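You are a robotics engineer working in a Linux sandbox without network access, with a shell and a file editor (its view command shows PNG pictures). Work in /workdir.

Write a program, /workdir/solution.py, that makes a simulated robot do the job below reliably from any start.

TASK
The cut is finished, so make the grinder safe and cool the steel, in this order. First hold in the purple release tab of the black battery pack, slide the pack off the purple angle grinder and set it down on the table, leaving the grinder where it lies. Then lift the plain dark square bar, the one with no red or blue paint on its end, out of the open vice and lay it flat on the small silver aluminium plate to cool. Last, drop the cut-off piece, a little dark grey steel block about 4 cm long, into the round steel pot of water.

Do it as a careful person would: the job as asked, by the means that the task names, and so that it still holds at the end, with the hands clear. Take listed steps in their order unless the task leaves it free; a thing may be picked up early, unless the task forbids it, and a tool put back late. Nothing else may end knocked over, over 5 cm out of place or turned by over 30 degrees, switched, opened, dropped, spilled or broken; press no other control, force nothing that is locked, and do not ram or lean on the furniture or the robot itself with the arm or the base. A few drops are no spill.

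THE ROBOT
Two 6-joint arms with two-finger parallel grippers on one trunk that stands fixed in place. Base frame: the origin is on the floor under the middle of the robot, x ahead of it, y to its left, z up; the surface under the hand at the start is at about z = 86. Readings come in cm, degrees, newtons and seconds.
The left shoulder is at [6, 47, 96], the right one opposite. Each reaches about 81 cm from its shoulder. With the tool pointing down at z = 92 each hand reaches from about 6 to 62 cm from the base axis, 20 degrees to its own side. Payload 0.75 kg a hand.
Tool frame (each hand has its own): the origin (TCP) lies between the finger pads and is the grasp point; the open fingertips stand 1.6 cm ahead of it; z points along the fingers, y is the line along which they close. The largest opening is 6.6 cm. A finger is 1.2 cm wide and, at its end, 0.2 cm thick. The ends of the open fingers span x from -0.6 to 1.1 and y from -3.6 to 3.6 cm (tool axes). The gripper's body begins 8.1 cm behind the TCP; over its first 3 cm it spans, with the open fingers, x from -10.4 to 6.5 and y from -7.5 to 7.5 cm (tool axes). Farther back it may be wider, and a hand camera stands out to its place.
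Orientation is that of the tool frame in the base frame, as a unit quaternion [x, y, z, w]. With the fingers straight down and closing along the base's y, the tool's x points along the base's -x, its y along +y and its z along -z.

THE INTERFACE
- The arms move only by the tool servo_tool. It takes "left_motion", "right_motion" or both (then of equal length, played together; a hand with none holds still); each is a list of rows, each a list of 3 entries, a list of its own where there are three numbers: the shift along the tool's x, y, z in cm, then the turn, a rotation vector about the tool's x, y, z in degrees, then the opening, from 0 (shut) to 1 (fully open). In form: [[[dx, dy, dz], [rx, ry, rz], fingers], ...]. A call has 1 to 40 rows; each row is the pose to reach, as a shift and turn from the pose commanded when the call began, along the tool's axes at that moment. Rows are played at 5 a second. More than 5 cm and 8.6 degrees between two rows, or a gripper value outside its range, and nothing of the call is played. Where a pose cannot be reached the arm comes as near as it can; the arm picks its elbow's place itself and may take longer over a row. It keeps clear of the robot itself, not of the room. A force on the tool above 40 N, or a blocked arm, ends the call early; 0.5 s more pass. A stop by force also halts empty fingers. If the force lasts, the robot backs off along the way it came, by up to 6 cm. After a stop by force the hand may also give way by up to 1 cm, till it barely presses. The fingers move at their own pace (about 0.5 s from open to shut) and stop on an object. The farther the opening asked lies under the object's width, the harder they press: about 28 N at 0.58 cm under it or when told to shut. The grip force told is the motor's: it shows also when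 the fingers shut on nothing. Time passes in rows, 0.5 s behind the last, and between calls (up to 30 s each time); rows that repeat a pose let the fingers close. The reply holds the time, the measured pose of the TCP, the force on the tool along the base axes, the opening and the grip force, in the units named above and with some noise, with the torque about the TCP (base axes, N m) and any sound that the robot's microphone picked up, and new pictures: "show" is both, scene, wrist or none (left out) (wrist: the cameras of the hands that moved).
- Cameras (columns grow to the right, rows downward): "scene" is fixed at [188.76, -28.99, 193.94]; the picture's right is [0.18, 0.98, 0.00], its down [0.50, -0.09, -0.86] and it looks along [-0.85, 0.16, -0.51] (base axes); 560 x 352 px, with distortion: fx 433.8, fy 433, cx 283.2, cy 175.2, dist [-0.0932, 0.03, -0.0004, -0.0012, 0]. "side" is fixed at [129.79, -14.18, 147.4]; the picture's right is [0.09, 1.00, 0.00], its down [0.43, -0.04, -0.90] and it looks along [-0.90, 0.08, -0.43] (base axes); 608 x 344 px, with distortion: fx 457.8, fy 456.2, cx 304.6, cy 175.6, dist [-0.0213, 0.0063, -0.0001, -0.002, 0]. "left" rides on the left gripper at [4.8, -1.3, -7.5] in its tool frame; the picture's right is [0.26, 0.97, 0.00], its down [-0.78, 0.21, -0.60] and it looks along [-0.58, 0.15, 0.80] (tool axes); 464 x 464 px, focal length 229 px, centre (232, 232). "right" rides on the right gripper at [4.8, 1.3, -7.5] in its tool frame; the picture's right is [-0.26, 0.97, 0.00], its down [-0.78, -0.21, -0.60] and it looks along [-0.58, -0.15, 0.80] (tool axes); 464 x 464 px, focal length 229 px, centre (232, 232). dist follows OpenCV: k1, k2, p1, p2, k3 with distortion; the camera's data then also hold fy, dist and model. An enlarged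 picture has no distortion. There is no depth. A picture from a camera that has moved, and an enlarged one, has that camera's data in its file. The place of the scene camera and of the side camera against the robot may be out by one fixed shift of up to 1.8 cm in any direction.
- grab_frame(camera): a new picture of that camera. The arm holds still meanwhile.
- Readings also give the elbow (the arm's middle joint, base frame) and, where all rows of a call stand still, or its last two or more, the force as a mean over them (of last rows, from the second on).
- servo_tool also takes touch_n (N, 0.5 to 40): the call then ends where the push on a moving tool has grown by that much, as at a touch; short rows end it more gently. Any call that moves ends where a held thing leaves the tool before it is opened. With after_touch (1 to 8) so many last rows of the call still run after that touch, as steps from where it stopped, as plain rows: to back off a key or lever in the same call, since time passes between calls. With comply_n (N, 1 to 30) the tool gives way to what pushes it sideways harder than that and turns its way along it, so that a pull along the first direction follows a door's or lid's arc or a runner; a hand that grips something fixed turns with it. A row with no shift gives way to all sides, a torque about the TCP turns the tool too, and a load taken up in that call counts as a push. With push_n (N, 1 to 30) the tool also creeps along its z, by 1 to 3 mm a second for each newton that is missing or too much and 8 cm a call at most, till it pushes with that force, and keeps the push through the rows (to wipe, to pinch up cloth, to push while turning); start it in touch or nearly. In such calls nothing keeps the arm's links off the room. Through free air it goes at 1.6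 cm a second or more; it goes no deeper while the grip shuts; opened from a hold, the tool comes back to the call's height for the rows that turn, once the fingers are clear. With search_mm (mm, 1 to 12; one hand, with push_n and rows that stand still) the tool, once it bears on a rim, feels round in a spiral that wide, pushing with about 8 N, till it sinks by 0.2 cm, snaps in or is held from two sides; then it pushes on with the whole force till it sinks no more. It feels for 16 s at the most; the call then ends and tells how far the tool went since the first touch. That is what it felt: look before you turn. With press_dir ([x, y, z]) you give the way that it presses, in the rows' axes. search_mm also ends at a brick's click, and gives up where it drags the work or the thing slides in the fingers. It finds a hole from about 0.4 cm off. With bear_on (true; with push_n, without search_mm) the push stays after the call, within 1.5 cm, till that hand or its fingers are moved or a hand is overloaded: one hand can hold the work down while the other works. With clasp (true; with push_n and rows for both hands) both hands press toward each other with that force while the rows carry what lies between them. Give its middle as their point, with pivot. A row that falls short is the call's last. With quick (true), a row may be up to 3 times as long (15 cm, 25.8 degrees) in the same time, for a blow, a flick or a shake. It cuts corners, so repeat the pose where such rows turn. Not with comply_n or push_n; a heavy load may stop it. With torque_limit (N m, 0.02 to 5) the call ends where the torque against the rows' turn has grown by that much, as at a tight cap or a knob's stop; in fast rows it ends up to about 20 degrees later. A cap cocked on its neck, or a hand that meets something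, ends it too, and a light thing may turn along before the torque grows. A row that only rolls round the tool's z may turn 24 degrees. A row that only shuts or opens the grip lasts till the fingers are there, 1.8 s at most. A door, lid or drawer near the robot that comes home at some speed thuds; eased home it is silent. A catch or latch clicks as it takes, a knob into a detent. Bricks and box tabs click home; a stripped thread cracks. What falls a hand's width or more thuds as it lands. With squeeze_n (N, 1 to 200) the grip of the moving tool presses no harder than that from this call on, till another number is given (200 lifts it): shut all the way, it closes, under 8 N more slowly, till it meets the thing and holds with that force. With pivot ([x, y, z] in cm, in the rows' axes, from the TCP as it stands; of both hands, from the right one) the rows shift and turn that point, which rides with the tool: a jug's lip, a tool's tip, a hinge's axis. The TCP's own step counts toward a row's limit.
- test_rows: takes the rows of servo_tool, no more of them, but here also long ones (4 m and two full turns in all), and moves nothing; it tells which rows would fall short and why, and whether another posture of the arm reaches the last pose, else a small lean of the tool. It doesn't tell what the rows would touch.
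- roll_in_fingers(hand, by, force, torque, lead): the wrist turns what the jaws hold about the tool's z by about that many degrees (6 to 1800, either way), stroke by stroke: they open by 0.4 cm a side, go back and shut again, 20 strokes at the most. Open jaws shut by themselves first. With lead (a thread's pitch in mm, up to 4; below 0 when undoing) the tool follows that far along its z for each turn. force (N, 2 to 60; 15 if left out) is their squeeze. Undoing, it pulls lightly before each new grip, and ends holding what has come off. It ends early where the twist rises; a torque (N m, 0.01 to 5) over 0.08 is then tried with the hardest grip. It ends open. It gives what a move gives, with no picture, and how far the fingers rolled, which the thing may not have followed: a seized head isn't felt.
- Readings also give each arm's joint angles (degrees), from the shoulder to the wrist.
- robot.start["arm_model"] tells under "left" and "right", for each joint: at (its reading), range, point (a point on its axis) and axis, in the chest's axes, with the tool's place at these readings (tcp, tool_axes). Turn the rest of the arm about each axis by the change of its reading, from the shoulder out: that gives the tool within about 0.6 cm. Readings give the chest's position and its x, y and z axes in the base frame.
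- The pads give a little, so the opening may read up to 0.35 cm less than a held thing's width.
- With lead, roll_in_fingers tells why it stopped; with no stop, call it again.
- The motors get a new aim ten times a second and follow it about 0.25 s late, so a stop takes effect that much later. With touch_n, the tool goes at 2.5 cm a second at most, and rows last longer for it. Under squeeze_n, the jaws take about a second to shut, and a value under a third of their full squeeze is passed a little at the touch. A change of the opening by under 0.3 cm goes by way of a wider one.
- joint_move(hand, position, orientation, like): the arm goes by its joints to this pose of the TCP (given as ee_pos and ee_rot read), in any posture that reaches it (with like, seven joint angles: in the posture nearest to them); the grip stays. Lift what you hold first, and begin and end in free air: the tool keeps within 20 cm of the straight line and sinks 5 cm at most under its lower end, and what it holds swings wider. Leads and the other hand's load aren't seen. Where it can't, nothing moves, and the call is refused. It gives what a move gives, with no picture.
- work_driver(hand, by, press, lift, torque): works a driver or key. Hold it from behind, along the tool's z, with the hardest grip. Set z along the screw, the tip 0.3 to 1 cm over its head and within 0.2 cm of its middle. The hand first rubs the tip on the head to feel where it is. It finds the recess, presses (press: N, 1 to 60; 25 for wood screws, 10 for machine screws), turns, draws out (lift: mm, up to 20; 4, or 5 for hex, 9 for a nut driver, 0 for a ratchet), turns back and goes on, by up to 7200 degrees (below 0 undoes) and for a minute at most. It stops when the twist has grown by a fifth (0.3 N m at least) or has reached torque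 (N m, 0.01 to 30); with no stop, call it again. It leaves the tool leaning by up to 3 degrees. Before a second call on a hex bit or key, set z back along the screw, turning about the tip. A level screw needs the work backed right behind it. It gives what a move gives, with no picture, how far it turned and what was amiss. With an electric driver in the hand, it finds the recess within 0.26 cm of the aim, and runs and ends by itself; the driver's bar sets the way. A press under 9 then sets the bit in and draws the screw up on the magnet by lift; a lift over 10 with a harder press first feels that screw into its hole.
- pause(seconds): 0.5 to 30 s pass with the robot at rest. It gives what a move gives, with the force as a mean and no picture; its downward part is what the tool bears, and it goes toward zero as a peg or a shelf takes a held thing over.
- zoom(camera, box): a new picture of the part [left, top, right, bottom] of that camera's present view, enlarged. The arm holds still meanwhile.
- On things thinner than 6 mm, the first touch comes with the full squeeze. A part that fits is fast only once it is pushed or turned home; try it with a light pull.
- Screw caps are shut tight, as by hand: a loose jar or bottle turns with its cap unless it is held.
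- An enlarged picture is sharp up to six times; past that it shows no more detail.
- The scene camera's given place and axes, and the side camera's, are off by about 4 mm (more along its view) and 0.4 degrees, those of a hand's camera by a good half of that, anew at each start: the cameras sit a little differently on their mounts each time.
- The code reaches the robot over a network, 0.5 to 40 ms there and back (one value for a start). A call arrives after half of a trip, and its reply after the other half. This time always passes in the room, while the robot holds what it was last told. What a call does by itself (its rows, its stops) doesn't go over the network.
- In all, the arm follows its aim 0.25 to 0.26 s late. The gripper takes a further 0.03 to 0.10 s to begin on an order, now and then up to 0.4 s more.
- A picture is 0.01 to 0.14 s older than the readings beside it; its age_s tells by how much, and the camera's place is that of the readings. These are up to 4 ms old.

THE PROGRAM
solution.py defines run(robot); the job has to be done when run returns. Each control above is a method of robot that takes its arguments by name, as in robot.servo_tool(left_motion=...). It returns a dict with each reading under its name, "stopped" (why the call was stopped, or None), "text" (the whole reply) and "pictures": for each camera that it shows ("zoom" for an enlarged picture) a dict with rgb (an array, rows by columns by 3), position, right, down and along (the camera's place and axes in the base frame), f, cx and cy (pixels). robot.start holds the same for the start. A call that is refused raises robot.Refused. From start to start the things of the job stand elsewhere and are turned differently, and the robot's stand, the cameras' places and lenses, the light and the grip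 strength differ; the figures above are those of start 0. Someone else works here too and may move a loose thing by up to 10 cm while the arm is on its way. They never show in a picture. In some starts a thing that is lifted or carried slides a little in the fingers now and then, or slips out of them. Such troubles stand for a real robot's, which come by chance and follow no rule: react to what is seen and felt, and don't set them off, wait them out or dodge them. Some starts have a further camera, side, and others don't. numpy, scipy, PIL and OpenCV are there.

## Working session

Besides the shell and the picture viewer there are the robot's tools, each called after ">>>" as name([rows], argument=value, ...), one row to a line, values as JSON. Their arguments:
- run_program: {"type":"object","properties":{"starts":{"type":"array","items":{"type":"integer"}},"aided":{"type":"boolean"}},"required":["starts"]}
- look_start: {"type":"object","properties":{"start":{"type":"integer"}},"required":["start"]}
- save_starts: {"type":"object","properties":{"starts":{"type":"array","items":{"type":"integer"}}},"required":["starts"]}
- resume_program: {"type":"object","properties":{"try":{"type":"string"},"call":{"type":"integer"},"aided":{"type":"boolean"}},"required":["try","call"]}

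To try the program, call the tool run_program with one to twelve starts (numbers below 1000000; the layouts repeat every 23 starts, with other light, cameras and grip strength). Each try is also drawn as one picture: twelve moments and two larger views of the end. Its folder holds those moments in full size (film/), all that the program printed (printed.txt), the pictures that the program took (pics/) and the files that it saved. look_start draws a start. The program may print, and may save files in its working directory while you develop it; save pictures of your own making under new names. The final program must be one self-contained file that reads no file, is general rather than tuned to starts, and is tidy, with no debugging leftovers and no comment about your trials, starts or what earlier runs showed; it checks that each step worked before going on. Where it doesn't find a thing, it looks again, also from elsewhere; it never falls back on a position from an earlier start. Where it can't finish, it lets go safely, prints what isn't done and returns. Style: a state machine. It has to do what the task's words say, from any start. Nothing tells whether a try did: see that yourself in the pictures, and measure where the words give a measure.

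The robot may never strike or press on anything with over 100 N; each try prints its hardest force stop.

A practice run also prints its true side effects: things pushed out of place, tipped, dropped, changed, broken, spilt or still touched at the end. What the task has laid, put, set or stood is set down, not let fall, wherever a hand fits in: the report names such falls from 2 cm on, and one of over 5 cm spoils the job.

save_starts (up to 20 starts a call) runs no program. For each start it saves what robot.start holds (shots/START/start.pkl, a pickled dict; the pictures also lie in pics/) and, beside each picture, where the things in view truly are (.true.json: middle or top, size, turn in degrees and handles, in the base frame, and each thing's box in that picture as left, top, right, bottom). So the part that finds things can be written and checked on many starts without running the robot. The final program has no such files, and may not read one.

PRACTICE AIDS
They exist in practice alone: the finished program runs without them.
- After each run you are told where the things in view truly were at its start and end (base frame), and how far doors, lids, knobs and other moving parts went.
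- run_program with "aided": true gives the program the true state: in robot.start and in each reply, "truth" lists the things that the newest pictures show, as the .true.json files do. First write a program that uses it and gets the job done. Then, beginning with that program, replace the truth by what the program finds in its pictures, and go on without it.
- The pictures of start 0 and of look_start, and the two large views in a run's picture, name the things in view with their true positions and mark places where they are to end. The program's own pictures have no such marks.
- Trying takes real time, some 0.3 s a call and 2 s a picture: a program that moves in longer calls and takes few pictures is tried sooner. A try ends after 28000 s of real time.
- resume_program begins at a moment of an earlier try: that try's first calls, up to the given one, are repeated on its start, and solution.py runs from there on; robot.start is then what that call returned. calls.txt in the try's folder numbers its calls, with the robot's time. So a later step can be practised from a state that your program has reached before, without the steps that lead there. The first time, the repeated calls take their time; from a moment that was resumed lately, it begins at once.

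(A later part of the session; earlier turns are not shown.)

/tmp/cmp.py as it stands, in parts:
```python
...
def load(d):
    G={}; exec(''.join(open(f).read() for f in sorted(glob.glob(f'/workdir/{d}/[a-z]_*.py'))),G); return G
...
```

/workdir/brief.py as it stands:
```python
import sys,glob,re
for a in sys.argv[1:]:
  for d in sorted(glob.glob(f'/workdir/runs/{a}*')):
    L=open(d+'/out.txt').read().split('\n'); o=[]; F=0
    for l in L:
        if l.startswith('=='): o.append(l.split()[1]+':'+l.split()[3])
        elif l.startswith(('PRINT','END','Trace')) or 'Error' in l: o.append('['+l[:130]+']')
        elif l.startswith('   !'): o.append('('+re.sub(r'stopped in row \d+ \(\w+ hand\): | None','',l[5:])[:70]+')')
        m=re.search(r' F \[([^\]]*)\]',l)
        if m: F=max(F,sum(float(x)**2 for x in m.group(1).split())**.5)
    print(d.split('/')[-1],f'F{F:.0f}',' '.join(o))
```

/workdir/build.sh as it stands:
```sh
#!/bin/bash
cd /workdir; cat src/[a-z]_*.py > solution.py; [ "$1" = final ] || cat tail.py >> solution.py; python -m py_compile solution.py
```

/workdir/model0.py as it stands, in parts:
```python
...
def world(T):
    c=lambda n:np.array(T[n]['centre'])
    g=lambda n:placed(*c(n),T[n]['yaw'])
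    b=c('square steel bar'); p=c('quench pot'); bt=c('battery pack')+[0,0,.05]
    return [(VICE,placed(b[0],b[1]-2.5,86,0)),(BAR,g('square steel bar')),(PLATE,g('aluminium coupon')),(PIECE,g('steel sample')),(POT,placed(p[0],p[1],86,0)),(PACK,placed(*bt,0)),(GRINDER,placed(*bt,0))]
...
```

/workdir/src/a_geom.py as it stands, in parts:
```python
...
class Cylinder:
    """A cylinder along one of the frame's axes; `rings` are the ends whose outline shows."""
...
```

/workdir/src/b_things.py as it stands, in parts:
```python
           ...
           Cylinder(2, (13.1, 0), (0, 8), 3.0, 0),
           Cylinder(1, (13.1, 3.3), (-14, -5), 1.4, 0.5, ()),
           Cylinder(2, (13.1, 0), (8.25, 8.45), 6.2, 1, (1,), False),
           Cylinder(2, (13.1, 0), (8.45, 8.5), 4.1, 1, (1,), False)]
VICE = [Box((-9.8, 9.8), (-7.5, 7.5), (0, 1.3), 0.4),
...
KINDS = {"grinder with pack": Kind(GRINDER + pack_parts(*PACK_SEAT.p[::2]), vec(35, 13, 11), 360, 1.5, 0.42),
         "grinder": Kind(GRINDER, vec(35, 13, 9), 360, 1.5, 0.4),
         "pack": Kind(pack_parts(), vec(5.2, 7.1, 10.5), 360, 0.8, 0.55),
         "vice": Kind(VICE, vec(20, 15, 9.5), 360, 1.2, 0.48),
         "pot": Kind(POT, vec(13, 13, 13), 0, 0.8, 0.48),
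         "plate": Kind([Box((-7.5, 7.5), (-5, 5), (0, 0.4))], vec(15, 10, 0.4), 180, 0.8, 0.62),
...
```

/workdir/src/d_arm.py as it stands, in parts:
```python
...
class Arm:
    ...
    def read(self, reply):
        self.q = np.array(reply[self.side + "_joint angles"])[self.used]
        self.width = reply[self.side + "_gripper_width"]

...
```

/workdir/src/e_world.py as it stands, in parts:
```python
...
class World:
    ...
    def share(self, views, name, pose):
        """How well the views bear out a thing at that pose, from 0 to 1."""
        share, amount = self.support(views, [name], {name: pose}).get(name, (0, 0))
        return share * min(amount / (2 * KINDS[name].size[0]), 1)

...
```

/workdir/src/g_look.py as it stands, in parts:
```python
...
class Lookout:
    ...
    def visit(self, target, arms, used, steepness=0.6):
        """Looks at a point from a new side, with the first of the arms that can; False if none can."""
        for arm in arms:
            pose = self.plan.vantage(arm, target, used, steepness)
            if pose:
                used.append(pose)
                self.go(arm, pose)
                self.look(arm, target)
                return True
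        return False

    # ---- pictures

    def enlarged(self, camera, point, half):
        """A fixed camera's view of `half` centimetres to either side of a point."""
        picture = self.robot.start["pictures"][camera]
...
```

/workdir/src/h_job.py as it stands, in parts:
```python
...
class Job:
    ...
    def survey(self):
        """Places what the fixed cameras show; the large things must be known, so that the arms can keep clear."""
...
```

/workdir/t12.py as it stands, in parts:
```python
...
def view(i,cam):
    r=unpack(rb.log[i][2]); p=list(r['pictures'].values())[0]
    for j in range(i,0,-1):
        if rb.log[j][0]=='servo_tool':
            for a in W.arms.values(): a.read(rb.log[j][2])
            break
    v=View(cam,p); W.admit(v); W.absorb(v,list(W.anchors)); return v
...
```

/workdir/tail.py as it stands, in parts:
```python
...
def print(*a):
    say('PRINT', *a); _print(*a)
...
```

View /workdir/v/m.png

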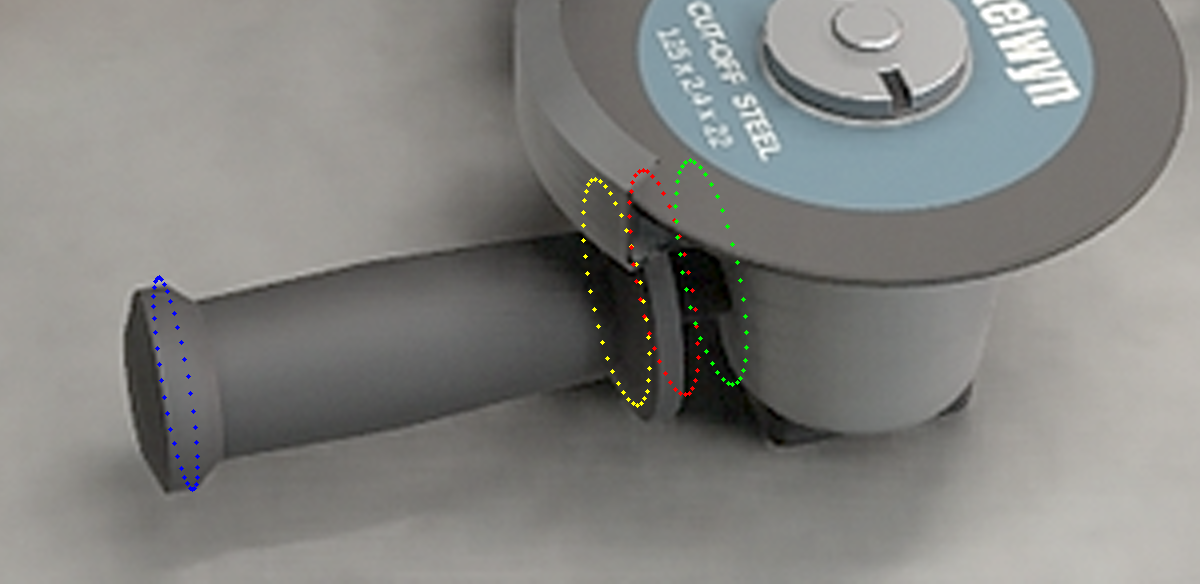

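```bash
cd /workdir && python - <<'E'
import re
p='src/b_things.py'; s=open(p).read()
s=s.replace("""           Cylinder(1, (13.1, 3.3), (-14, -5), 1.4, 0.5, ()),
""","""           Cylinder(1, (13.1, 3.3), (-14, -5), 1.4, 0.5, ()),
           Cylinder(1, (13.1, 3.3), (-4.9, -3), 2.5, 0),
""");open(p,'w').write(s)
p='src/g_look.py'; s=open(p).read()
s=s.replace("""            return False
        case = self.views, name, self.world[name]
""","""            return False
        close = [view for view in self.views if view.camera not in self.fixed]
        if name == "piece" and self.world.share(close, name, self.world[name]) < KINDS[name].proof:
            return False          # from afar, much else looks like so small a thing
        case = self.views, name, self.world[name]
""");open(p,'w').write(s)
E
diff -r src src_bak_059; cat t21.py | head -30; ls runs | cut -c1-3 | uniq -c | tail -32 | tr '\n' ' '; nproc
```

```text
diff -r src/b_things.py src_bak_059/b_things.py
37d36
<            Cylinder(1, (13.1, 3.3), (-4.9, -3), 2.5, 0),
diff -r src/g_look.py src_bak_059/g_look.py
140,142d139
<         close = [view for view in self.views if view.camera not in self.fixed]
<         if name == "piece" and self.world.share(close, name, self.world[name]) < KINDS[name].proof:
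<             return False          # from afar, much else looks like so small a thing
"""replay logged runs and print the tilt check's shares"""
import sys,glob,pickle,cv2,numpy as np
from multiprocessing import Pool
src=''.join(open(f).read() for f in sorted(glob.glob('/workdir/src/[a-z]_*.py')))
class End(BaseException): pass
def one(d):
    L=pickle.load(open(d+'/log.pkl','rb')); G={}; exec(compile(src,'sol','exec'),G); out=[]
    def un(r):
        r=dict(r); r['pictures']={k:dict(p,rgb=cv2.imdecode(p['rgb'],1)) for k,p in r.get('pictures',{}).items()}; return r
    class R:
        Refused=KeyError; start=un(L[0][2]); i=0
        def __getattr__(s,n):
            def f(**k):
                s.i+=1
                if s.i>=len(L) or L[s.i][0]!=n: out.append(f'diverged {s.i}'); raise End
                return un(L[s.i][2])
            return f
    J=G['Job']; f=J.slide_pack
    def g(s):
        try: return f(s)
        finally:
            W=s.world; T=[W['grinder']@G['about'](15*G['X'],0,t*G['Y']) for t in (0,1,2,3,4,5,6)]
            out.append(str(np.round([W.share(s.eyes.views,'grinder',p) for p in T],2))+str([(v.camera,round(float(W.share([v],'grinder',T[0])),2)) for v in s.eyes.views])); raise End
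    g.__name__='slide_pack'; J.slide_pack=g
    try: J(R()).run()
    except End: pass
    return d[-14:],out
if __name__=='__main__':
    for r in Pool(3).imap(one,[d for a in sys.argv[1:] for d in sorted(glob.glob(f'/workdir/runs/{a}*'))]): print(*r)
      6 038       4 039       2 040      12 041      10 042      10 043      10 044       2 045       8 046       3 047       2 048       1 049       1 050       6 051       3 052       3 053       3 054       1 055       4 056       6 057       3 058      10 059       1 060       1 061       1 062       1 063       1 064       1 065       1 066       1 067       1 068      10 069 2
```

```bash
cd /workdir && cat > t24.py <<'E'
"""survey on logged runs: errors against the truth"""
import sys,glob,pickle,cv2,numpy as np
from multiprocessing import Pool
cv2.setNumThreads(1)
src=''.join(open(f).read() for f in sorted(glob.glob('/workdir/src/[a-z]_*.py')))
class End(BaseException): pass
def one(d):
    L=pickle.load(open(d+'/log.pkl','rb'))[:6]; G={}; exec(compile(src,'sol','exec'),G)
    def un(r):
        r=dict(r); r['pictures']={k:dict(p,rgb=cv2.imdecode(p['rgb'],1)) for k,p in r.get('pictures',{}).items()}; return r
    class R:
        Refused=KeyError; start=un(L[0][2]); i=0
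        def __getattr__(s,n):
            def f(**k):
                s.i+=1
                if s.i>=len(L) or L[s.i][0]!=n: raise End
                return un(L[s.i][2])
            return f
    J=G['Job'](R())
    try: J.eyes.survey(["grinder with pack", "vice", "pot"],["bar", "plate", "piece"])
    except End: return d[-14:],'diverged'
    T={t['name']:t for l in L for t in l[2].get('truth',[])}
    m = {'bar': 'square steel bar', 'plate': 'aluminium coupon', 'piece': 'steel sample', 'pot': 'quench pot'}
    o=[]
    for n in ["grinder with pack", "vice", "pot","bar", "plate", "piece"]:
        if n not in J.world: o.append(n[:5]+' --'); continue
        p=J.world[n].p[:2]
        if n in m and m[n] in T: o.append(f'{n[:5]} {np.linalg.norm(p-T[m[n]]["centre"][:2]):.1f}')
        else: o.append(f'{n[:5]} {p.round(0)}')
    return d[-14:],' | '.join(o)
if __name__=='__main__':
    for r in Pool(2).imap(one,[d for a in sys.argv[1:] for d in sorted(glob.glob(f'/workdir/runs/{a}*'))]): print(*r,flush=True)
E
OMP_NUM_THREADS=1 timeout 560 python t24.py 069 042 041
```

```text
s/069_start300 grind [ 52. -30.] | vice [ 52. -10.] | pot 0.3 | bar 0.3 | plate 0.5 | piece 0.3
s/069_start301 grind [ 52. -26.] | vice [52. -5.] | pot 0.4 | bar 0.3 | plate 0.3 | piece 0.3
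s/069_start302 grind [ 53. -20.] | vice [53.  0.] | pot 0.6 | bar 0.3 | plate 0.3 | piece 0.3
s/069_start303 grind [ 52. -20.] | vice [52.  1.] | pot 0.6 | bar 0.8 | plate 1.1 | piece 0.9
s/069_start304 grind [ 53. -21.] | vice [53.  0.] | pot 0.8 | bar 0.7 | plate 0.7 | piece 0.6
s/069_start305 grind [ 53. -21.] | vice [52. -0.] | pot 0.5 | bar 0.4 | plate 0.3 | piece 0.4
s/069_start306 grind [ 53. -21.] | vice [52. -0.] | pot 0.3 | bar 0.1 | plate 0.0 | piece 0.1
s/069_start307 grind [ 52. -21.] | vice [52. -0.] | pot 0.1 | bar 0.4 | plate 0.5 | piece 0.4
s/069_start308 grind [ 53. -20.] | vice [53.  0.] | pot 1.0 | bar 0.8 | plate 1.0 | piece 0.9
s/069_start309 grind [ 52. -31.] | vice [ 52. -11.] | pot 0.8 | bar 0.9 | plate 0.8 | piece 0.9
s/042_start101 grind [ 53. -21.] | vice [53. -0.] | pot 0.6 | bar 0.6 | plate 0.5 | piece 0.6
s/042_start103 grind [ 51. -21.] | vice [51. -1.] | pot 1.3 | bar 1.5 | plate 1.5 | piece 17.7
s/042_start105 grind [ 53. -20.] | vice [53.  0.] | pot 0.7 | bar 0.6 | plate 0.7 | piece 54.4
s/042_start106 grind [ 53. -20.] | vice [53.  1.] | pot 1.3 | bar 1.3 | plate 1.3 | piece 1.3
s/042_start112 grind [ 51. -15.] | vice [51.  6.] | pot 1.0 | bar 1.1 | plate 1.1 | piece 1.1
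s/042_start113 grind [ 52. -30.] | vice [52. -9.] | pot 0.6 | bar 0.6 | plate 0.8 | piece 0.6
s/042_start114 grind [ 53. -20.] | vice [53.  0.] | pot 0.5 | bar 0.5 | plate 0.7 | piece 0.6
s/042_start115 grind [ 52. -30.] | vice [52. -9.] | pot 0.6 | bar 0.7 | plate 0.9 | piece 0.7
s/042_start116 grind [ 52. -30.] | vice [ 52. -10.] | pot 0.4 | bar 0.3 | plate 0.5 | piece 0.3
s/042_start117 grind [ 52. -26.] | vice [52. -6.] | pot 1.0 | bar 1.0 | plate 1.0 | piece 58.8
s/041_start100 grind [ 51. -21.] | vice [51. -0.] | pot 0.7 | bar 1.0 | plate 1.1 | piece 1.0multiprocessing.pool.RemoteTraceback: 
"""
Traceback (most recent call last):
  File "/workdir/t24.py", line 8, in one
    L=pickle.load(open(d+'/log.pkl','rb'))[:6]; G={}; exec(compile(src,'sol','exec'),G)
                  ~~~~^^^^^^^^^^^^^^^^^^^
FileNotFoundError: [Errno 2] No such file or directory: '/workdir/runs/041_start101/log.pkl'
"""

The above exception was the direct cause of the following exception:

Traceback (most recent call last):
  File "/workdir/t24.py", line 32, in <module>
    for r in Pool(2).imap(one,[d for a in sys.argv[1:] for d in sorted(glob.glob(f'/workdir/runs/{a}*'))]): print(*r,flush=True)
             ~~~~~~~~~~~~^^^^^^^^^^^^^^^^^^^^^^^^^^^^^^^^^^^^^^^^^^^^^^^^^^^^^^^^^^^^^^^^^^^^^^^^^^^^^^^^^
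FileNotFoundError: [Errno 2] No such file or directory: '/workdir/runs/041_start101/log.pkl'
```

```bash
cd /workdir && ./build.sh
```

```text
(no output)
```

>>> run_program(starts=[304,310,312,324,317,327,311,313], aided=true)

```text
start 304: the program ran to its end; ended at 235 s after 123 calls; force stops 0; side effects: none; picture: runs/070_start304/film.png
truly, at the start (base frame, cm): angle grinder middle [52.4, -24.7, 90.8], turned 0.0 degrees; square steel bar middle [47.6, 2.5, 95.1], turned 90.0 degrees; aluminium coupon middle [42.0, 30.0, 86.2], turned -53.0 degrees; steel sample middle [30.9, 12.7, 86.6], turned 156.0 degrees; quench pot middle [33.0, 0.0, 92.5], turned 90.0 degrees; ear defenders middle [40.0, 70.0, 90.1], turned 90.0 degrees
truly, at the end (base frame, cm): angle grinder middle [52.8, -24.7, 90.8], turned 0.0 degrees; square steel bar middle [42.3, 30.7, 87.0], turned 127.0 degrees; aluminium coupon middle [42.7, 30.6, 86.2], turned -55.0 degrees; steel sample middle [32.8, 0.3, 87.0], turned 149.0 degrees; quench pot middle [33.0, 0.0, 92.5], turned 90.0 degrees; battery release tab middle [36.5, -32.3, 95.3], turned to -0.0 degrees (shut 0.0, open 14.0); battery pack middle [39.3, -32.3, 91.2], turned 0.0 degrees; ear defenders middle [40.0, 70.0, 90.1], turned 90.0 degrees
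truly, parts that move: grinder switch slides from 0 (shut) to 12 (open) mm: 0 at the start, 0 to 0 on the way, 0 at the end; cut-off disc turns from 0 (shut) to 360 (open) degrees: 0 at the start, 0 to 0 on the way, -0 at the end; vice jaw slides from 0 (shut) to 32 (open) mm: 30 at the start, 30 to 30 on the way, 30 at the end; vice screw handle turns from 0 (shut) to 2880 (open) degrees: 2700 at the start, 2700 to 2700 on the way, 2700 at the end; battery release tab turns from 0 (shut) to 14 (open) degrees: -0 at the start, -0 to 14 on the way, -0 at the end

start 310: the program ran to its end; ended at 338 s after 176 calls; force stops 0; side effects: none; picture: runs/070_start310/film.png
truly, at the start (base frame, cm): angle grinder middle [52.4, -24.7, 90.8], turned 0.0 degrees; square steel bar middle [47.6, 2.5, 95.1], turned 90.0 degrees; aluminium coupon middle [52.6, 30.9, 86.2], turned 92.0 degrees; steel sample middle [43.9, 9.5, 86.6], turned -50.0 degrees; quench pot middle [33.0, 0.0, 92.5], turned 90.0 degrees; battery release tab middle [35.5, -20.5, 96.2], turned to -0.0 degrees (shut 0.0, open 14.0); battery pack middle [38.3, -20.5, 92.1], turned 0.0 degrees; grinder switch middle [54.6, -23.9, 89.6], slid to 0.0 (shut 0.0, open 1.2); vice jaw middle [54.0, 0.0, 92.5], slid to 3.0 (shut 0.0, open 3.2); cut-off disc middle [65.4, -20.5, 94.3], turned to 0.0 degrees (shut 0.0, open 360.0)
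truly, at the end (base frame, cm): angle grinder middle [53.0, -24.6, 90.8], turned 0.0 degrees; square steel bar middle [52.5, 30.7, 87.0], turned 93.0 degrees; aluminium coupon middle [52.1, 30.8, 86.2], turned 94.0 degrees; steel sample middle [33.6, -0.5, 87.0], turned 33.0 degrees; quench pot middle [33.0, 0.0, 92.5], turned 90.0 degrees; battery release tab middle [35.6, -31.3, 95.3], turned to -0.0 degrees (shut 0.0, open 14.0); battery pack middle [38.4, -31.3, 91.2], turned 1.0 degrees; ear defenders middle [40.0, 70.0, 90.1], turned 90.0 degrees
truly, parts that move: battery release tab turns from 0 (shut) to 14 (open) degrees: -0 at the start, -0 to 14 on the way, -0 at the end; grinder switch slides from 0 (shut) to 12 (open) mm: 0 at the start, 0 to 0 on the way, 0 at the end; vice jaw slides from 0 (shut) to 32 (open) mm: 30 at the start, 30 to 30 on the way, 30 at the end; cut-off disc turns from 0 (shut) to 360 (open) degrees: 0 at the start, 0 to 0 on the way, 0 at the end; vice screw handle turns from 0 (shut) to 2880 (open) degrees: 2700 at the start, 2700 to 2700 on the way, 2700 at the end
drop_piece: stopped in row 8 (left hand): the held thing left the tool; the commanded pose is now the measured one
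grip_piece: stopped in row 6 (left hand): the held thing left the tool; the commanded pose is now the measured one

start 312: the program ran to its end; ended at 282 s after 137 calls; force stops 0; side effects: none; picture: runs/070_start312/film.png
truly, at the start (base frame, cm): angle grinder middle [52.4, -24.7, 90.8], turned 0.0 degrees; square steel bar middle [47.6, 2.5, 95.1], turned 90.0 degrees; aluminium coupon middle [58.5, 34.2, 86.2], turned 68.0 degrees; steel sample middle [36.0, 9.5, 86.6], turned 161.0 degrees; quench pot middle [33.0, 0.0, 92.5], turned 90.0 degrees; battery release tab middle [35.5, -20.5, 96.2], turned to -0.0 degrees (shut 0.0, open 14.0); battery pack middle [38.3, -20.5, 92.1], turned 0.0 degrees; vice jaw middle [54.0, 0.0, 92.5], slid to 3.0 (shut 0.0, open 3.2)
truly, at the end (base frame, cm): angle grinder middle [53.0, -24.6, 90.8], turned 0.0 degrees; square steel bar middle [58.1, 34.2, 87.0], turned -114.0 degrees; aluminium coupon middle [58.0, 34.5, 86.2], turned 65.0 degrees; quench pot middle [33.0, 0.0, 92.5], turned 90.0 degrees; battery release tab middle [36.0, -32.4, 95.3], turned to -0.0 degrees (shut 0.0, open 14.0); battery pack middle [38.8, -32.4, 91.2], turned 0.0 degrees; ear defenders middle [40.0, 70.0, 90.1], turned 90.0 degrees
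truly, parts that move: battery release tab turns from 0 (shut) to 14 (open) degrees: -0 at the start, -0 to 14 on the way, -0 at the end; vice jaw slides from 0 (shut) to 32 (open) mm: 30 at the start, 30 to 30 on the way, 30 at the end; grinder switch slides from 0 (shut) to 12 (open) mm: 0 at the start, 0 to 0 on the way, 0 at the end; cut-off disc turns from 0 (shut) to 360 (open) degrees: 0 at the start, 0 to 0 on the way, -0 at the end; vice screw handle turns from 0 (shut) to 2880 (open) degrees: 2700 at the start, 2700 to 2700 on the way, 2700 at the end

start 324: the program ran to its end; ended at 267 s after 132 calls; force stops 0; side effects: none; picture: runs/070_start324/film.png
truly, at the start (base frame, cm): angle grinder middle [52.4, -29.7, 90.8], turned 0.0 degrees; square steel bar middle [47.6, -2.5, 95.1], turned 90.0 degrees; aluminium coupon middle [42.8, 28.5, 86.2], turned -66.0 degrees; steel sample middle [39.0, 14.8, 86.6], turned 155.0 degrees; quench pot middle [33.0, -5.0, 92.5], turned 90.0 degrees; battery release tab middle [35.5, -25.5, 96.2], turned to -0.0 degrees (shut 0.0, open 14.0); battery pack middle [38.3, -25.5, 92.1], turned 0.0 degrees; ear defenders middle [40.0, 65.0, 90.1], turned 90.0 degrees; vice jaw middle [54.0, -5.0, 92.5], slid to 3.0 (shut 0.0, open 3.2)
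truly, at the end (base frame, cm): angle grinder middle [53.2, -29.6, 90.8], turned 0.0 degrees; square steel bar middle [42.8, 28.1, 87.0], turned 117.0 degrees; aluminium coupon middle [42.5, 28.0, 86.2], turned -63.0 degrees; steel sample middle [33.3, -6.0, 87.0], turned 175.0 degrees; quench pot middle [33.0, -5.0, 92.5], turned 90.0 degrees; battery release tab middle [34.1, -36.8, 95.3], turned to -0.0 degrees (shut 0.0, open 14.0); battery pack middle [36.9, -36.8, 91.2], turned 0.0 degrees; ear defenders middle [40.0, 65.0, 90.1], turned 90.0 degrees
truly, parts that move: battery release tab turns from 0 (shut) to 14 (open) degrees: -0 at the start, -0 to 14 on the way, -0 at the end; vice jaw slides from 0 (shut) to 32 (open) mm: 30 at the start, 30 to 30 on the way, 30 at the end; grinder switch slides from 0 (shut) to 12 (open) mm: 0 at the start, 0 to 0 on the way, 0 at the end; cut-off disc turns from 0 (shut) to 360 (open) degrees: 0 at the start, 0 to 0 on the way, 0 at the end; vice screw handle turns from 0 (shut) to 2880 (open) degrees: 2700 at the start, 2700 to 2700 on the way, 2700 at the end

start 317: the program ran to its end; ended at 274 s after 136 calls; force stops 0; side effects: none; picture: runs/070_start317/film.png
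truly, at the start (base frame, cm): angle grinder middle [52.4, -34.7, 90.8], turned 0.0 degrees; square steel bar middle [47.6, -7.5, 95.1], turned 90.0 degrees; aluminium coupon middle [49.4, 27.5, 86.2], turned -165.0 degrees; steel sample middle [34.0, 12.5, 86.6], turned -51.0 degrees; quench pot middle [33.0, -10.0, 92.5], turned 90.0 degrees; battery release tab middle [35.5, -30.5, 96.2], turned to -0.0 degrees (shut 0.0, open 14.0); battery pack middle [38.3, -30.5, 92.1], turned 0.0 degrees; ear defenders middle [40.0, 60.0, 90.1], turned 90.0 degrees; vice jaw middle [54.0, -10.0, 92.5], slid to 3.0 (shut 0.0, open 3.2)
truly, at the end (base frame, cm): angle grinder middle [52.8, -34.6, 90.8], turned 0.0 degrees; square steel bar middle [49.6, 27.4, 87.0], turned -165.0 degrees; aluminium coupon middle [49.7, 27.3, 86.2], turned -165.0 degrees; steel sample middle [35.4, -12.2, 87.0], turned -20.0 degrees; quench pot middle [33.0, -10.0, 92.5], turned 90.0 degrees; battery release tab middle [36.3, -42.1, 95.3], turned to -0.0 degrees (shut 0.0, open 14.0); battery pack middle [39.1, -42.1, 91.2], turned 0.0 degrees; ear defenders middle [40.0, 60.0, 90.1], turned 90.0 degrees
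truly, parts that move: battery release tab turns from 0 (shut) to 14 (open) degrees: -0 at the start, -0 to 14 on the way, -0 at the end; vice jaw slides from 0 (shut) to 32 (open) mm: 30 at the start, 30 to 30 on the way, 30 at the end; cut-off disc turns from 0 (shut) to 360 (open) degrees: 0 at the start, 0 to 0 on the way, -0 at the end; vice screw handle turns from 0 (shut) to 2880 (open) degrees: 2700 at the start, 2700 to 2700 on the way, 2700 at the end; grinder switch slides from 0 (shut) to 12 (open) mm: 0 at the start, 0 to 0 on the way, 0 at the end

start 327: the program ran to its end; ended at 252 s after 129 calls; force stops 0; side effects: none; picture: runs/070_start327/film.png
truly, at the start (base frame, cm): angle grinder middle [52.4, -24.7, 90.8], turned 0.0 degrees; square steel bar middle [47.6, 2.5, 95.1], turned 90.0 degrees; aluminium coupon middle [42.0, 30.0, 86.2], turned -53.0 degrees; steel sample middle [30.9, 12.7, 86.6], turned 157.0 degrees; quench pot middle [33.0, 0.0, 92.5], turned 90.0 degrees; battery release tab middle [35.5, -20.5, 96.2], turned to -0.0 degrees (shut 0.0, open 14.0); battery pack middle [38.3, -20.5, 92.1], turned 0.0 degrees; vice jaw middle [54.0, 0.0, 92.5], slid to 3.0 (shut 0.0, open 3.2)
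truly, at the end (base frame, cm): angle grinder middle [52.8, -24.6, 90.8], turned 0.0 degrees; square steel bar middle [42.1, 29.7, 87.0], turned 129.0 degrees; aluminium coupon middle [41.9, 29.6, 86.2], turned -51.0 degrees; steel sample middle [32.9, 0.1, 87.0], turned 150.0 degrees; quench pot middle [33.0, 0.0, 92.5], turned 90.0 degrees; battery release tab middle [32.0, -31.5, 95.3], turned to -0.0 degrees (shut 0.0, open 14.0); battery pack middle [34.8, -31.5, 91.2], turned 0.0 degrees; ear defenders middle [40.0, 70.0, 90.1], turned 90.0 degrees
truly, parts that move: battery release tab turns from 0 (shut) to 14 (open) degrees: -0 at the start, -0 to 14 on the way, -0 at the end; vice jaw slides from 0 (shut) to 32 (open) mm: 30 at the start, 30 to 30 on the way, 30 at the end; grinder switch slides from 0 (shut) to 12 (open) mm: 0 at the start, 0 to 0 on the way, 0 at the end; cut-off disc turns from 0 (shut) to 360 (open) degrees: 0 at the start, 0 to 0 on the way, -0 at the end; vice screw handle turns from 0 (shut) to 2880 (open) degrees: 2700 at the start, 2700 to 2700 on the way, 2700 at the end

start 311: the program ran to its end; ended at 287 s after 152 calls; force stops 1, the hardest at 40 N; side effects: none; picture: runs/070_start311/film.png
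truly, at the start (base frame, cm): angle grinder middle [57.4, -29.7, 90.8], turned 0.0 degrees; square steel bar middle [52.6, -2.5, 95.1], turned 90.0 degrees; aluminium coupon middle [57.8, 27.7, 86.2], turned 113.0 degrees; steel sample middle [34.9, 5.7, 86.6], turned 18.0 degrees; quench pot middle [38.0, -5.0, 92.5], turned 90.0 degrees; battery release tab middle [40.5, -25.5, 96.2], turned to -0.0 degrees (shut 0.0, open 14.0); battery pack middle [43.3, -25.5, 92.1], turned 0.0 degrees; ear defenders middle [45.0, 65.0, 90.1], turned 90.0 degrees; vice jaw middle [59.0, -5.0, 92.5], slid to 3.0 (shut 0.0, open 3.2)
truly, at the end (base frame, cm): angle grinder middle [57.9, -29.6, 90.8], turned 0.0 degrees; square steel bar middle [58.0, 27.5, 87.0], turned 112.0 degrees; aluminium coupon middle [58.3, 27.6, 86.2], turned 111.0 degrees; steel sample middle [38.0, -4.8, 87.0], turned -40.0 degrees; quench pot middle [38.0, -5.0, 92.5], turned 90.0 degrees; battery release tab middle [38.5, -38.7, 95.3], turned to -0.0 degrees (shut 0.0, open 14.0); battery pack middle [41.3, -38.7, 91.2], turned 0.0 degrees; ear defenders middle [45.0, 65.0, 90.1], turned 90.0 degrees
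truly, parts that move: battery release tab turns from 0 (shut) to 14 (open) degrees: -0 at the start, -0 to 14 on the way, -0 at the end; vice jaw slides from 0 (shut) to 32 (open) mm: 30 at the start, 30 to 30 on the way, 30 at the end; grinder switch slides from 0 (shut) to 12 (open) mm: 0 at the start, 0 to 0 on the way, 0 at the end; cut-off disc turns from 0 (shut) to 360 (open) degrees: 0 at the start, 0 to 0 on the way, -0 at the end; vice screw handle turns from 0 (shut) to 2880 (open) degrees: 2700 at the start, 2700 to 2700 on the way, 2700 at the end
lay_bar: stopped in row 3 (left hand): the force on the tool passed its limit at 40 N (the readings are from after the stop); the commanded pose is now the measured one
lay_bar: row 1 steps farther than a row can; nothing moved
grip_piece: the fingers shut to 0.0 cm, which is no proper grip on the piece

start 313: the program ran to its end; ended at 318 s after 153 calls; force stops 0; side effects: none; picture: runs/070_start313/film.png
truly, at the start (base frame, cm): angle grinder middle [52.4, -24.7, 90.8], turned 0.0 degrees; square steel bar middle [47.6, 2.5, 95.1], turned 90.0 degrees; aluminium coupon middle [49.0, 19.1, 86.2], turned -37.0 degrees; steel sample middle [30.0, 9.9, 86.6], turned -120.0 degrees; quench pot middle [33.0, 0.0, 92.5], turned 90.0 degrees; battery release tab middle [35.5, -20.5, 96.2], turned to -0.0 degrees (shut 0.0, open 14.0); battery pack middle [38.3, -20.5, 92.1], turned 0.0 degrees; vice jaw middle [54.0, 0.0, 92.5], slid to 3.0 (shut 0.0, open 3.2)
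truly, at the end (base frame, cm): angle grinder middle [52.6, -24.6, 90.8], turned 0.0 degrees; square steel bar middle [49.2, 18.7, 87.0], turned 144.0 degrees; aluminium coupon middle [48.8, 18.4, 86.2], turned -35.0 degrees; steel sample middle [35.5, -1.5, 87.0], turned 150.0 degrees; quench pot middle [33.0, 0.0, 92.5], turned 90.0 degrees; battery release tab middle [33.8, -32.7, 95.3], turned to -0.0 degrees (shut 0.0, open 14.0); battery pack middle [36.5, -32.2, 91.2], turned 12.0 degrees
truly, parts that move: battery release tab turns from 0 (shut) to 14 (open) degrees: -0 at the start, -0 to 14 on the way, -0 at the end; vice jaw slides from 0 (shut) to 32 (open) mm: 30 at the start, 30 to 30 on the way, 30 at the end; grinder switch slides from 0 (shut) to 12 (open) mm: 0 at the start, 0 to 0 on the way, 0 at the end; cut-off disc turns from 0 (shut) to 360 (open) degrees: 0 at the start, 0 to 0 on the way, -0 at the end; vice screw handle turns from 0 (shut) to 2880 (open) degrees: 2700 at the start, 2700 to 2700 on the way, 2700 at the end
slide_pack: stopped in row 9 (right hand): the held thing left the tool; the commanded pose is now the measured one
```

```bash
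cd /workdir && ./build.sh final; python brief.py 070; grep -n -A45 "== lay_bar" runs/070_start311/out.txt | cut -c1-210 | head -90; cat src/d_arm.py
```

```text
070_start304 F28 survey:0 find_pack:4 plan_pack:6 grip_pack:11 (23 click) free_pack:23 (26 pop) slide_pack:26 set_pack:32 check_pack:42 find_bar:44 grip_bar:46 lay_bar:63 check_bar:80 find_piece:82 grip_piece:89 drop_piece:97 check_piece:111 finish:121 [END t 466]
070_start310 F26 survey:0 find_pack:4 plan_pack:6 grip_pack:16 (28 click) free_pack:28 (31 pop) slide_pack:31 set_pack:37 check_pack:48 find_bar:50 grip_bar:52 lay_bar:70 check_bar:88 find_piece:90 grip_piece:97 drop_piece:106 (109 the held thing left the tool; the commanded pose is now the measur) [PRINT drop_piece: stopped in row 8 (left hand): the held thing left the tool; the commanded pose is now the measured one] recover:109 find_piece:110 check_piece:110 grip_piece:129 (137 the held thing left the tool; the commanded pose is now the measur) [PRINT grip_piece: stopped in row 6 (left hand): the held thing left the tool; the commanded pose is now the measured one] recover:137 find_piece:139 grip_piece:143 drop_piece:151 check_piece:164 finish:174 [END t 605]
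070_start311 F32 survey:0 find_pack:4 plan_pack:6 grip_pack:14 (26 click) free_pack:26 (29 pop) slide_pack:29 set_pack:35 check_pack:45 find_bar:47 grip_bar:51 lay_bar:67 (70 the force on the tool passed its limit at 40 N (the readings are fr) [PRINT lay_bar: stopped in row 3 (left hand): the force on the tool passed its limit at 40 N (the readings are from after the stop)] recover:70 lay_bar:70 [PRINT lay_bar: row 1 steps farther than a row can; nothing moved] recover:72 lay_bar:72 check_bar:90 find_piece:92 grip_piece:99 [PRINT grip_piece: the fingers shut to 0.0 cm, which is no proper grip on the piece] recover:105 find_piece:107 grip_piece:113 drop_piece:123 check_piece:136 finish:149 [END t 544]
070_start312 F25 survey:0 find_pack:4 plan_pack:6 grip_pack:17 (26 click) free_pack:26 (29 pop) slide_pack:29 set_pack:35 check_pack:46 find_bar:48 grip_bar:52 lay_bar:70 check_bar:90 find_piece:92 grip_piece:99 drop_piece:110 check_piece:124 finish:135 [END t 538]
070_start313 F27 survey:0 find_pack:4 plan_pack:6 grip_pack:16 (25 click) free_pack:25 (27 pop) slide_pack:27 (33 the held thing left the tool; the commanded pose is now the measure) [PRINT slide_pack: stopped in row 9 (right hand): the held thing left the tool; the commanded pose is now the measured one] recover:33 find_pack:34 check_pack:34 plan_pack:38 grip_pack:38 (49 click) free_pack:49 slide_pack:49 set_pack:55 check_pack:67 find_bar:69 grip_bar:71 lay_bar:90 check_bar:108 find_piece:110 grip_piece:117 drop_piece:126 check_piece:140 finish:151 [END t 587]
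070_start317 F27 survey:0 find_pack:4 plan_pack:6 grip_pack:15 (24 click) free_pack:24 (26 pop) slide_pack:26 set_pack:32 check_pack:43 find_bar:45 grip_bar:49 lay_bar:67 check_bar:85 find_piece:93 grip_piece:99 drop_piece:108 check_piece:121 finish:134 [END t 526]
070_start324 F25 survey:0 find_pack:4 plan_pack:6 grip_pack:14 (25 click) free_pack:25 (29 pop) slide_pack:29 set_pack:35 check_pack:44 find_bar:46 grip_bar:48 lay_bar:66 check_bar:85 find_piece:87 grip_piece:94 drop_piece:104 check_piece:117 finish:130 [END t 523]
070_start327 F26 survey:0 find_pack:4 plan_pack:6 grip_pack:16 (26 click) free_pack:26 (29 pop) slide_pack:29 set_pack:35 check_pack:46 find_bar:48 grip_bar:50 lay_bar:67 check_bar:86 find_piece:88 grip_piece:95 drop_piece:103 check_piece:117 finish:127 [END t 500]
100:== lay_bar call 67 t 323
101-   firm plate False 0.42 0.00 [-0.35 -0.31 -0.39]
102-   view 28 call 69 scene vice 0.87/6 plate 1.00/90
103-   view 29 call 69 side vice 0.96/7 plate 0.93/87 piece 0.78/12
104-   firm plate True 0.97 0.00 [-0.34 -0.31 -0.39]
105-   raised [-0.83  0.55  7.53] [0.08 0.02 5.  ]
106-   ! 70 stopped in row 3 (left hand): the force on the tool passed its limit at 40 N (the readings are from after the stop); the commanded pose is now the measured one None
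107-PRINT lay_bar: stopped in row 3 (left hand): the force on the tool passed its limit at 40 N (the readings are from after the stop); the commanded pose is now the measured one
108-== recover call 70 t 329
109:== lay_bar call 70 t 329
110-   view 30 call 72 scene vice 0.86/6 plate 1.00/90
111-   view 31 call 72 side vice 0.96/7 plate 0.93/87 piece 0.78/12
112-   firm plate True 0.97 0.00 [-0.34 -0.31 -0.4 ]
113-   raised [-1.01  0.68  7.48] [0.08 0.02 5.  ]
114-PRINT lay_bar: row 1 steps farther than a row can; nothing moved
115-== recover call 72 t 334
116:== lay_bar call 72 t 334
117-   view 32 call 74 scene vice 0.86/6 plate 1.00/90
118-   view 33 call 74 side vice 0.97/6 plate 0.93/87 piece 0.77/12
119-   firm plate True 0.97 0.00 [-0.34 -0.31 -0.4 ]
120-   raised [-1.01  0.68  7.48] [0.08 0.02 5.  ]
121-   go left [55.15 32.93 94.75] z [ 0.22 -0.53 -0.82] q [ 6. 22. 89. 35. 57. 98.] err [-0.28 -0.27 -0.22]
122-   view 34 call 78 scene vice 0.84/6 plate 0.99/61
123-   view 35 call 78 side vice 0.97/6 plate 0.92/87 piece 0.79/12
124-   view 36 call 78 left plate 0.90/46 [-0.69 -0.03 -0.31  2.08  0.96  2.09] 0.46
125-   firm plate True 0.94 0.00 [-0.32 -0.34 -0.4 ]
126-      line 79 [55.17 32.9  90.25] err [-0.26  0.14 -0.36] [0.14 0.14 0.21] F [ 0.1 -1.6  3.7] w 1.20
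127-   view 37 call 82 scene vice 0.82/6 plate 1.00/57
128-   view 38 call 82 side vice 0.96/6 plate 0.88/57 piece 0.79/12
129-   view 39 call 82 left plate 0.90/47 [-0.67 -0.02 -0.32  2.05  0.96  2.11] 0.48
130-   firm plate True 0.93 0.00 [-0.33 -0.34 -0.4 ]
131-   held [('square s', [57.3, 27.8, 89.0], 1)]
132-      line 83 [55.16 32.9  88.75] err [-0.1   0.11 -0.32] [ 0.27  0.42 -0.14] F [-12.9   2.7   0.2] w 1.20
133-      line 84 [55.07 33.02 88.09] err [ 0.05 -0.13 -0.13] [-0.44 -0.05 -0.03] F [6.2 0.5 8. ] w 1.20
134-      line 85 [55.07 33.02 87.74] err [ 0.06 -0.17  0.18] [-0.62 -0.22  0.11] F [ 2.   1.9 10.6] w 1.20
135-      line 86 [55.07 33.02 87.39] err [ 0.14 -0.21  0.54] [-0.78 -0.53  0.16] F [ 2.6  1.4 12.6] w 1.20
136-      line 87 [55.07 33.02 87.04] err [ 0.2  -0.25  0.86] [-0.98 -0.82  0.33] F [ 3.8  1.3 15.1] w 1.20
137-      grip 3.40 3.35
138-   let go
139-== check_bar call 90 t 375
140-   view 40 call 92 scene vice 0.94/7 plate 0.98/71 bar 1.02/64
141-   view 41 call 92 side vice 0.89/8 plate 0.89/78 piece 0.79/13 bar 0.90/83
142-   firm bar True 0.95 0.00 [-0.34 -0.38 -0.1 ]
143-   firm plate True 0.93 0.00 [-0.3  -0.33  0.36]
144-   firm plate True 0.93 0.00 [-0.3  -0.33  0.36]
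145-== find_piece call 92 t 380
146-   firm piece False 0.79 0.00 [-0.4  -0.34 -0.04]
147-   view 42 call 94 scene vice 0.88/177 pot 0.90/84 piece 0.83/20 grind 0.75/7
148-   view 43 call 94 side vice 0.88/260 pot 0.69/97 plate 0.89/17 piece 0.71/19 bar 0.89/24
149-   firm piece False 0.77 0.00 [-0.4  -0.34 -0.03]
150-   raised [0.17 0.05 9.99] [0.09 3.39 9.41]
151-   go left [ 34.5    8.97 106.26] z [-0.   -0.34 -0.94] q [ 48.  12.  76.  11.  76. 134.] err [0.13 0.17 0.53]
152-   view 44 call 99 scene vice 0.88/177 pot 0.90/74 piece 0.84/20 grind 0.85/6
153-   view 45 call 99 side vice 0.87/260 pot 0.70/97 plate 0.88/17 piece 0.71/19 bar 0.91/24
154-   view 46 call 99 left vice 0.89/48 pot 0.78/46 plate -0.06/7 piece 0.78/13 [-0.67  0.18 -0.46  2.23  1.14  2.08] 0.39
155-   firm piece True 0.78 0.00 [-0.37 -0.33 -0.07]
156-   sees piece True 0.78 [-0.37 -0.33 -0.07]
157-   firm piece True 0.78 0.00 [-0.37 -0.33 -0.07]
158-== grip_piece call 99 t 401
159-   grip ('left', array([0.  , 0.  , 1.96]), array([-0.  , -0.41, -0.91]), array([-0.  , -0.91,  0.41]), np.float64(6.2))
160-   go left [33.65  8.08 94.35] z [ 0.13 -0.39 -0.91] q [ 52.  12. 100.   9.  44. 151.] err [-0.03 -0.04 -0.04]
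161-   view 47 call 101 left pot 0.79/15 piece 0.90/23 [-0.75  0.25 -0.35  2.24  1.21  2.06] 0.46
# ---------------------------------------------------------------- an arm

TIPS = 1.6                    # how far the fingertips stand ahead of the TCP
WIDEST = 6.6
EYE = vec(4.8, 0, -7.5)       # about where the hand camera is, in the tool's frame
FINGER_SECTIONS = {TIPS: ((0.6, 0), (0.6, 0.25)), -4.6: ((2.8, 0.4), (1.7, 2.2)), -8.1: ((2.2, -0.3), (2, 2.6))}
FINGER = np.array([(x * side, y, z) for z, section in FINGER_SECTIONS.items() for side in (-1, 1) for x, y in section])
HOUSING = [lump(-8.1, (-2.8, 2.8), (-7.5, 7.5), -11.3),
           lump(-9.4, (-11.1, -6), (-2.2, 2.2), -13.6),
           lump(-11, (-7, 2.8), (-2.6, 2.6), -14),
           lump(-14, (-2.8, 2.8), (-2.8, 2.8), -22),
           lump(-7.3, (2.8, 6.5), (-2.4, 2.4), -10)]


def fingers(opening):
    """The fingers as lumps in the tool's frame."""
    return [(FINGER[first:first + 8] + opening / 2 * Y) * (1, side, 1) for side in (-1, 1) for first in (0, 4)]


@lru_cache
def hand_points(opening):
    return np.vstack([fill(part, 1) for part in fingers(opening)] + [fill(part, 2) for part in HOUSING])


class Trouble(Exception):
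    """A step did not go as planned."""


class Lost(Trouble):
    """A thing was sought everywhere in vain."""


class Arm:
    """Moves one hand to true poses, allowing for the joints' offsets, sag and friction."""

    def __init__(self, robot, side):
        self.robot, self.side = robot, side
        model = robot.start["arm_model"][side]
        chest = Pose(robot.start["chest position"], np.array(robot.start["chest axes"]).T)
        self.used = [i for i, (lo, hi) in enumerate(model["range"]) if hi > lo]
        self.home = np.array(model["at"])[self.used]
        self.limits = np.array(model["range"])[self.used]
        self.points = chest(model["point"])[self.used]
        self.axes = unit(np.array(model["axis"])[self.used] @ chest.R.T)
        self.tool = chest @ Pose(model["tcp"], Rotation.from_matrix(np.array(model["tool_axes"]).T).as_matrix())
        self.shoulder = self.points[1]
        self.offset = np.zeros(6)         # true joint angles less the readings
        self.opening = WIDEST             # what the fingers are told
        self.load = None                  # the held thing's name, and its pose in the tool's frame
        self.heard = ""
        self.read(robot.start)
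        self.goal, self.play = self.q, np.zeros(6)

    def read(self, reply):
        self.q = np.array(reply[self.side + "_joint angles"])[self.used]
        self.width = reply[self.side + "_gripper_width"]

    # ---- kinematics

    def links(self, q):
        frames = [Pose()]
        for axis, point, turn in zip(self.axes, self.points, q - self.home):
            R = rot(axis * turn)
            frames.append(frames[-1] @ Pose(point - R @ point, R))
        return frames

    def fk(self, q):
        return self.links(q)[-1] @ self.tool

    @property
    def pose(self):
        return self.fk(self.q + self.offset)

    def hinges(self, q):
        """Each joint's axis and a point on it."""
        return [(frame.R @ axis, frame(point)) for frame, axis, point in zip(self.links(q), self.axes, self.points)]

    def ik(self, pose, stretch=0.98):
        """The readings that put the tool truly at `pose`, elbow up; None if there are none."""
        a, (_, shoulder, elbow, _, wrist, _) = self.axes, self.points
        aim = (pose @ ~self.tool)(wrist) - shoulder
        upper, fore = elbow - shoulder, wrist - elbow
        cos = (aim @ aim - upper @ upper - fore @ fore) / (2 * np.linalg.norm(upper) * np.linalg.norm(fore))
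        if abs(cos) > stretch:
            return None
        d = np.zeros(6)
        d[0] = angle_about(a[0], np.cross(a[1], Z), aim)
        d[2] = np.degrees(np.arccos(cos)) - angle_about(a[2], upper, fore)
        d[1] = angle_about(a[1], upper + rot(a[2] * d[2]) @ fore, rot(-a[0] * d[0]) @ aim)
        rest = (rot(a[0] * d[0]) @ rot(a[1] * d[1]) @ rot(a[2] * d[2])).T @ pose.R @ self.tool.R.T
        roll = rest @ a[5]
        d[3] = angle_about(a[3], a[5], roll)
        d[4] = angle_about(a[4], a[5], rot(-a[3] * d[3]) @ roll)
        d[5] = angle_about(a[5], a[4], (rot(a[3] * d[3]) @ rot(a[4] * d[4])).T @ rest @ a[4])
        q = wrap(self.home + d - self.offset)
        return q if np.all((q > self.limits[:, 0] + 2) & (q < self.limits[:, 1] - 2)) and q[4] > 10 else None

    def easy_ik(self, pose):
        """As ik, but only for postures that leave room to move about."""
        q = self.ik(pose, 0.92)
        roomy = q is not None and np.all((q > self.limits[:, 0] + 10) & (q < self.limits[:, 1] - 8))
        return q if roomy and q[4] > 22 and abs(q[3]) < 80 else None

    # ---- its shape

    def limbs(self, q):
        """The upper arm and the forearm as lumps in the base frame."""
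        _, (axis, shoulder), (_, elbow), _, (_, wrist), _ = self.hinges(q + self.offset)
        return [Pose(a, np.c_[np.cross(axis, unit(b - a)), axis, unit(b - a)])(
            lump(-3, (-thick, thick), (-thick, thick), np.linalg.norm(b - a) + 3))
            for a, b, thick in ((shoulder, elbow, 5.5), (elbow, wrist, 3.5))]

    def held(self):
        return [self.load[1](bounds(self.load[0]))] if self.load else []

    def body(self, q):
        """Points through the forearm, the hand and its load."""
        hand = np.vstack([hand_points(self.opening)] + [fill(part) for part in self.held()])
        return np.vstack([self.fk(q + self.offset)(hand), fill(self.limbs(q)[1], 5)])

    # ---- motion

    def give(self, q):
        """How far each joint sags at `q`, and how far friction holds it back from there."""
        out = np.linalg.norm((self.links(q)[4](self.points[4]) - self.shoulder)[:2])
        return vec(0, 0.6 + 0.024 * out, 0.45, 0, 0, 0), vec(0.15, 0.05 + 0.023 * out, 0.48, 0.25, 0.25, 0.2)

    def follow(self, path, free=True, hold=2):
        """Plays joint goals. A `free` move is one through air, so where it ends tells how the joints sag."""
        back = ~self.fk(self.goal - self.give(self.goal)[0] + self.play)
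        previous, rows = self.q if free else self.goal, []
        for q in path:
            sag, friction = self.give(q)
            self.play = np.clip(self.play + 10 * (q - previous), -friction, friction)
            step, previous = back @ self.fk(q - sag + self.play), q
            rows.append([step.p.tolist(), rotvec(step.R).tolist(), self.opening / WIDEST])
        reply = self.robot.servo_tool(**{self.side + "_motion": rows + rows[-1:] * hold})
        self.read(reply)
        self.heard += str(reply.get("heard", ""))
        self.goal = self.q if free or reply["stopped"] else path[-1]
        self.play = sag if reply["stopped"] else np.clip(self.play + path[-1] - self.goal, -friction, friction)
        if reply["stopped"]:
            raise Trouble(reply["stopped"])

    def straight(self, start, end, step):
        """Joint goals along the straight line between two poses; None if it leaves the arm's reach."""
        shift, turn = end.p - start.p, rotvec(end.R @ start.R.T)
        count = min(int(max(np.linalg.norm(shift), np.linalg.norm(turn) / 2.5) / step) + 1, 36)
        path = [self.ik(start.moved(shift * k / count, turn * k / count)) for k in range(1, count + 1)]
        return None if any(q is None for q in path) else path

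    def line(self, end, step=1.2, free=True):
        path = self.straight(self.pose if free else self.fk(self.goal + self.offset), end, step)
        if path is None:
            raise Trouble("a pose is out of reach")
        self.follow(path, free)

    def settle(self, pose, within=0.2, tries=3):
        for _ in range(tries):
            if np.linalg.norm(self.pose.p - pose.p) > within:
                self.line(pose)

    def swing(self, corners):
        """Goes by the joints through the given readings."""
        path = [self.q]
        for q in corners:
            start, end = self.fk(path[-1]), self.fk(q)
            count = int(max(np.abs((q - path[-1]) / (2, 2, 3, 4, 4, 5)).max(), np.linalg.norm(end.p - start.p) / 2.2,
                            np.linalg.norm(rotvec(end.R @ start.R.T)) / 5)) + 1
            path += list(np.linspace(path[-1], q, count + 1)[1:])
        for first in range(1, len(path), 24):
            self.follow(path[first:first + 24])

    def grip(self, opening):
        """Opens or shuts the fingers where the hand is."""
        self.opening = opening
        self.follow([self.goal], free=False, hold=5)

    def lower(self, pose):
        """Goes down past `pose` until something bears the hand up, then stops pressing."""
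        self.line(pose.moved(1.0 * Z), 0.5)
        start = self.pose
        for depth in np.arange(0.35, 3, 0.35):
            self.line(start.moved(-depth * Z), free=False)
            if self.pose.p[2] - (start.p[2] - depth) > 0.55:
                return self.follow([self.q])
        raise Trouble("nothing bore the load where it was to be set down")
```

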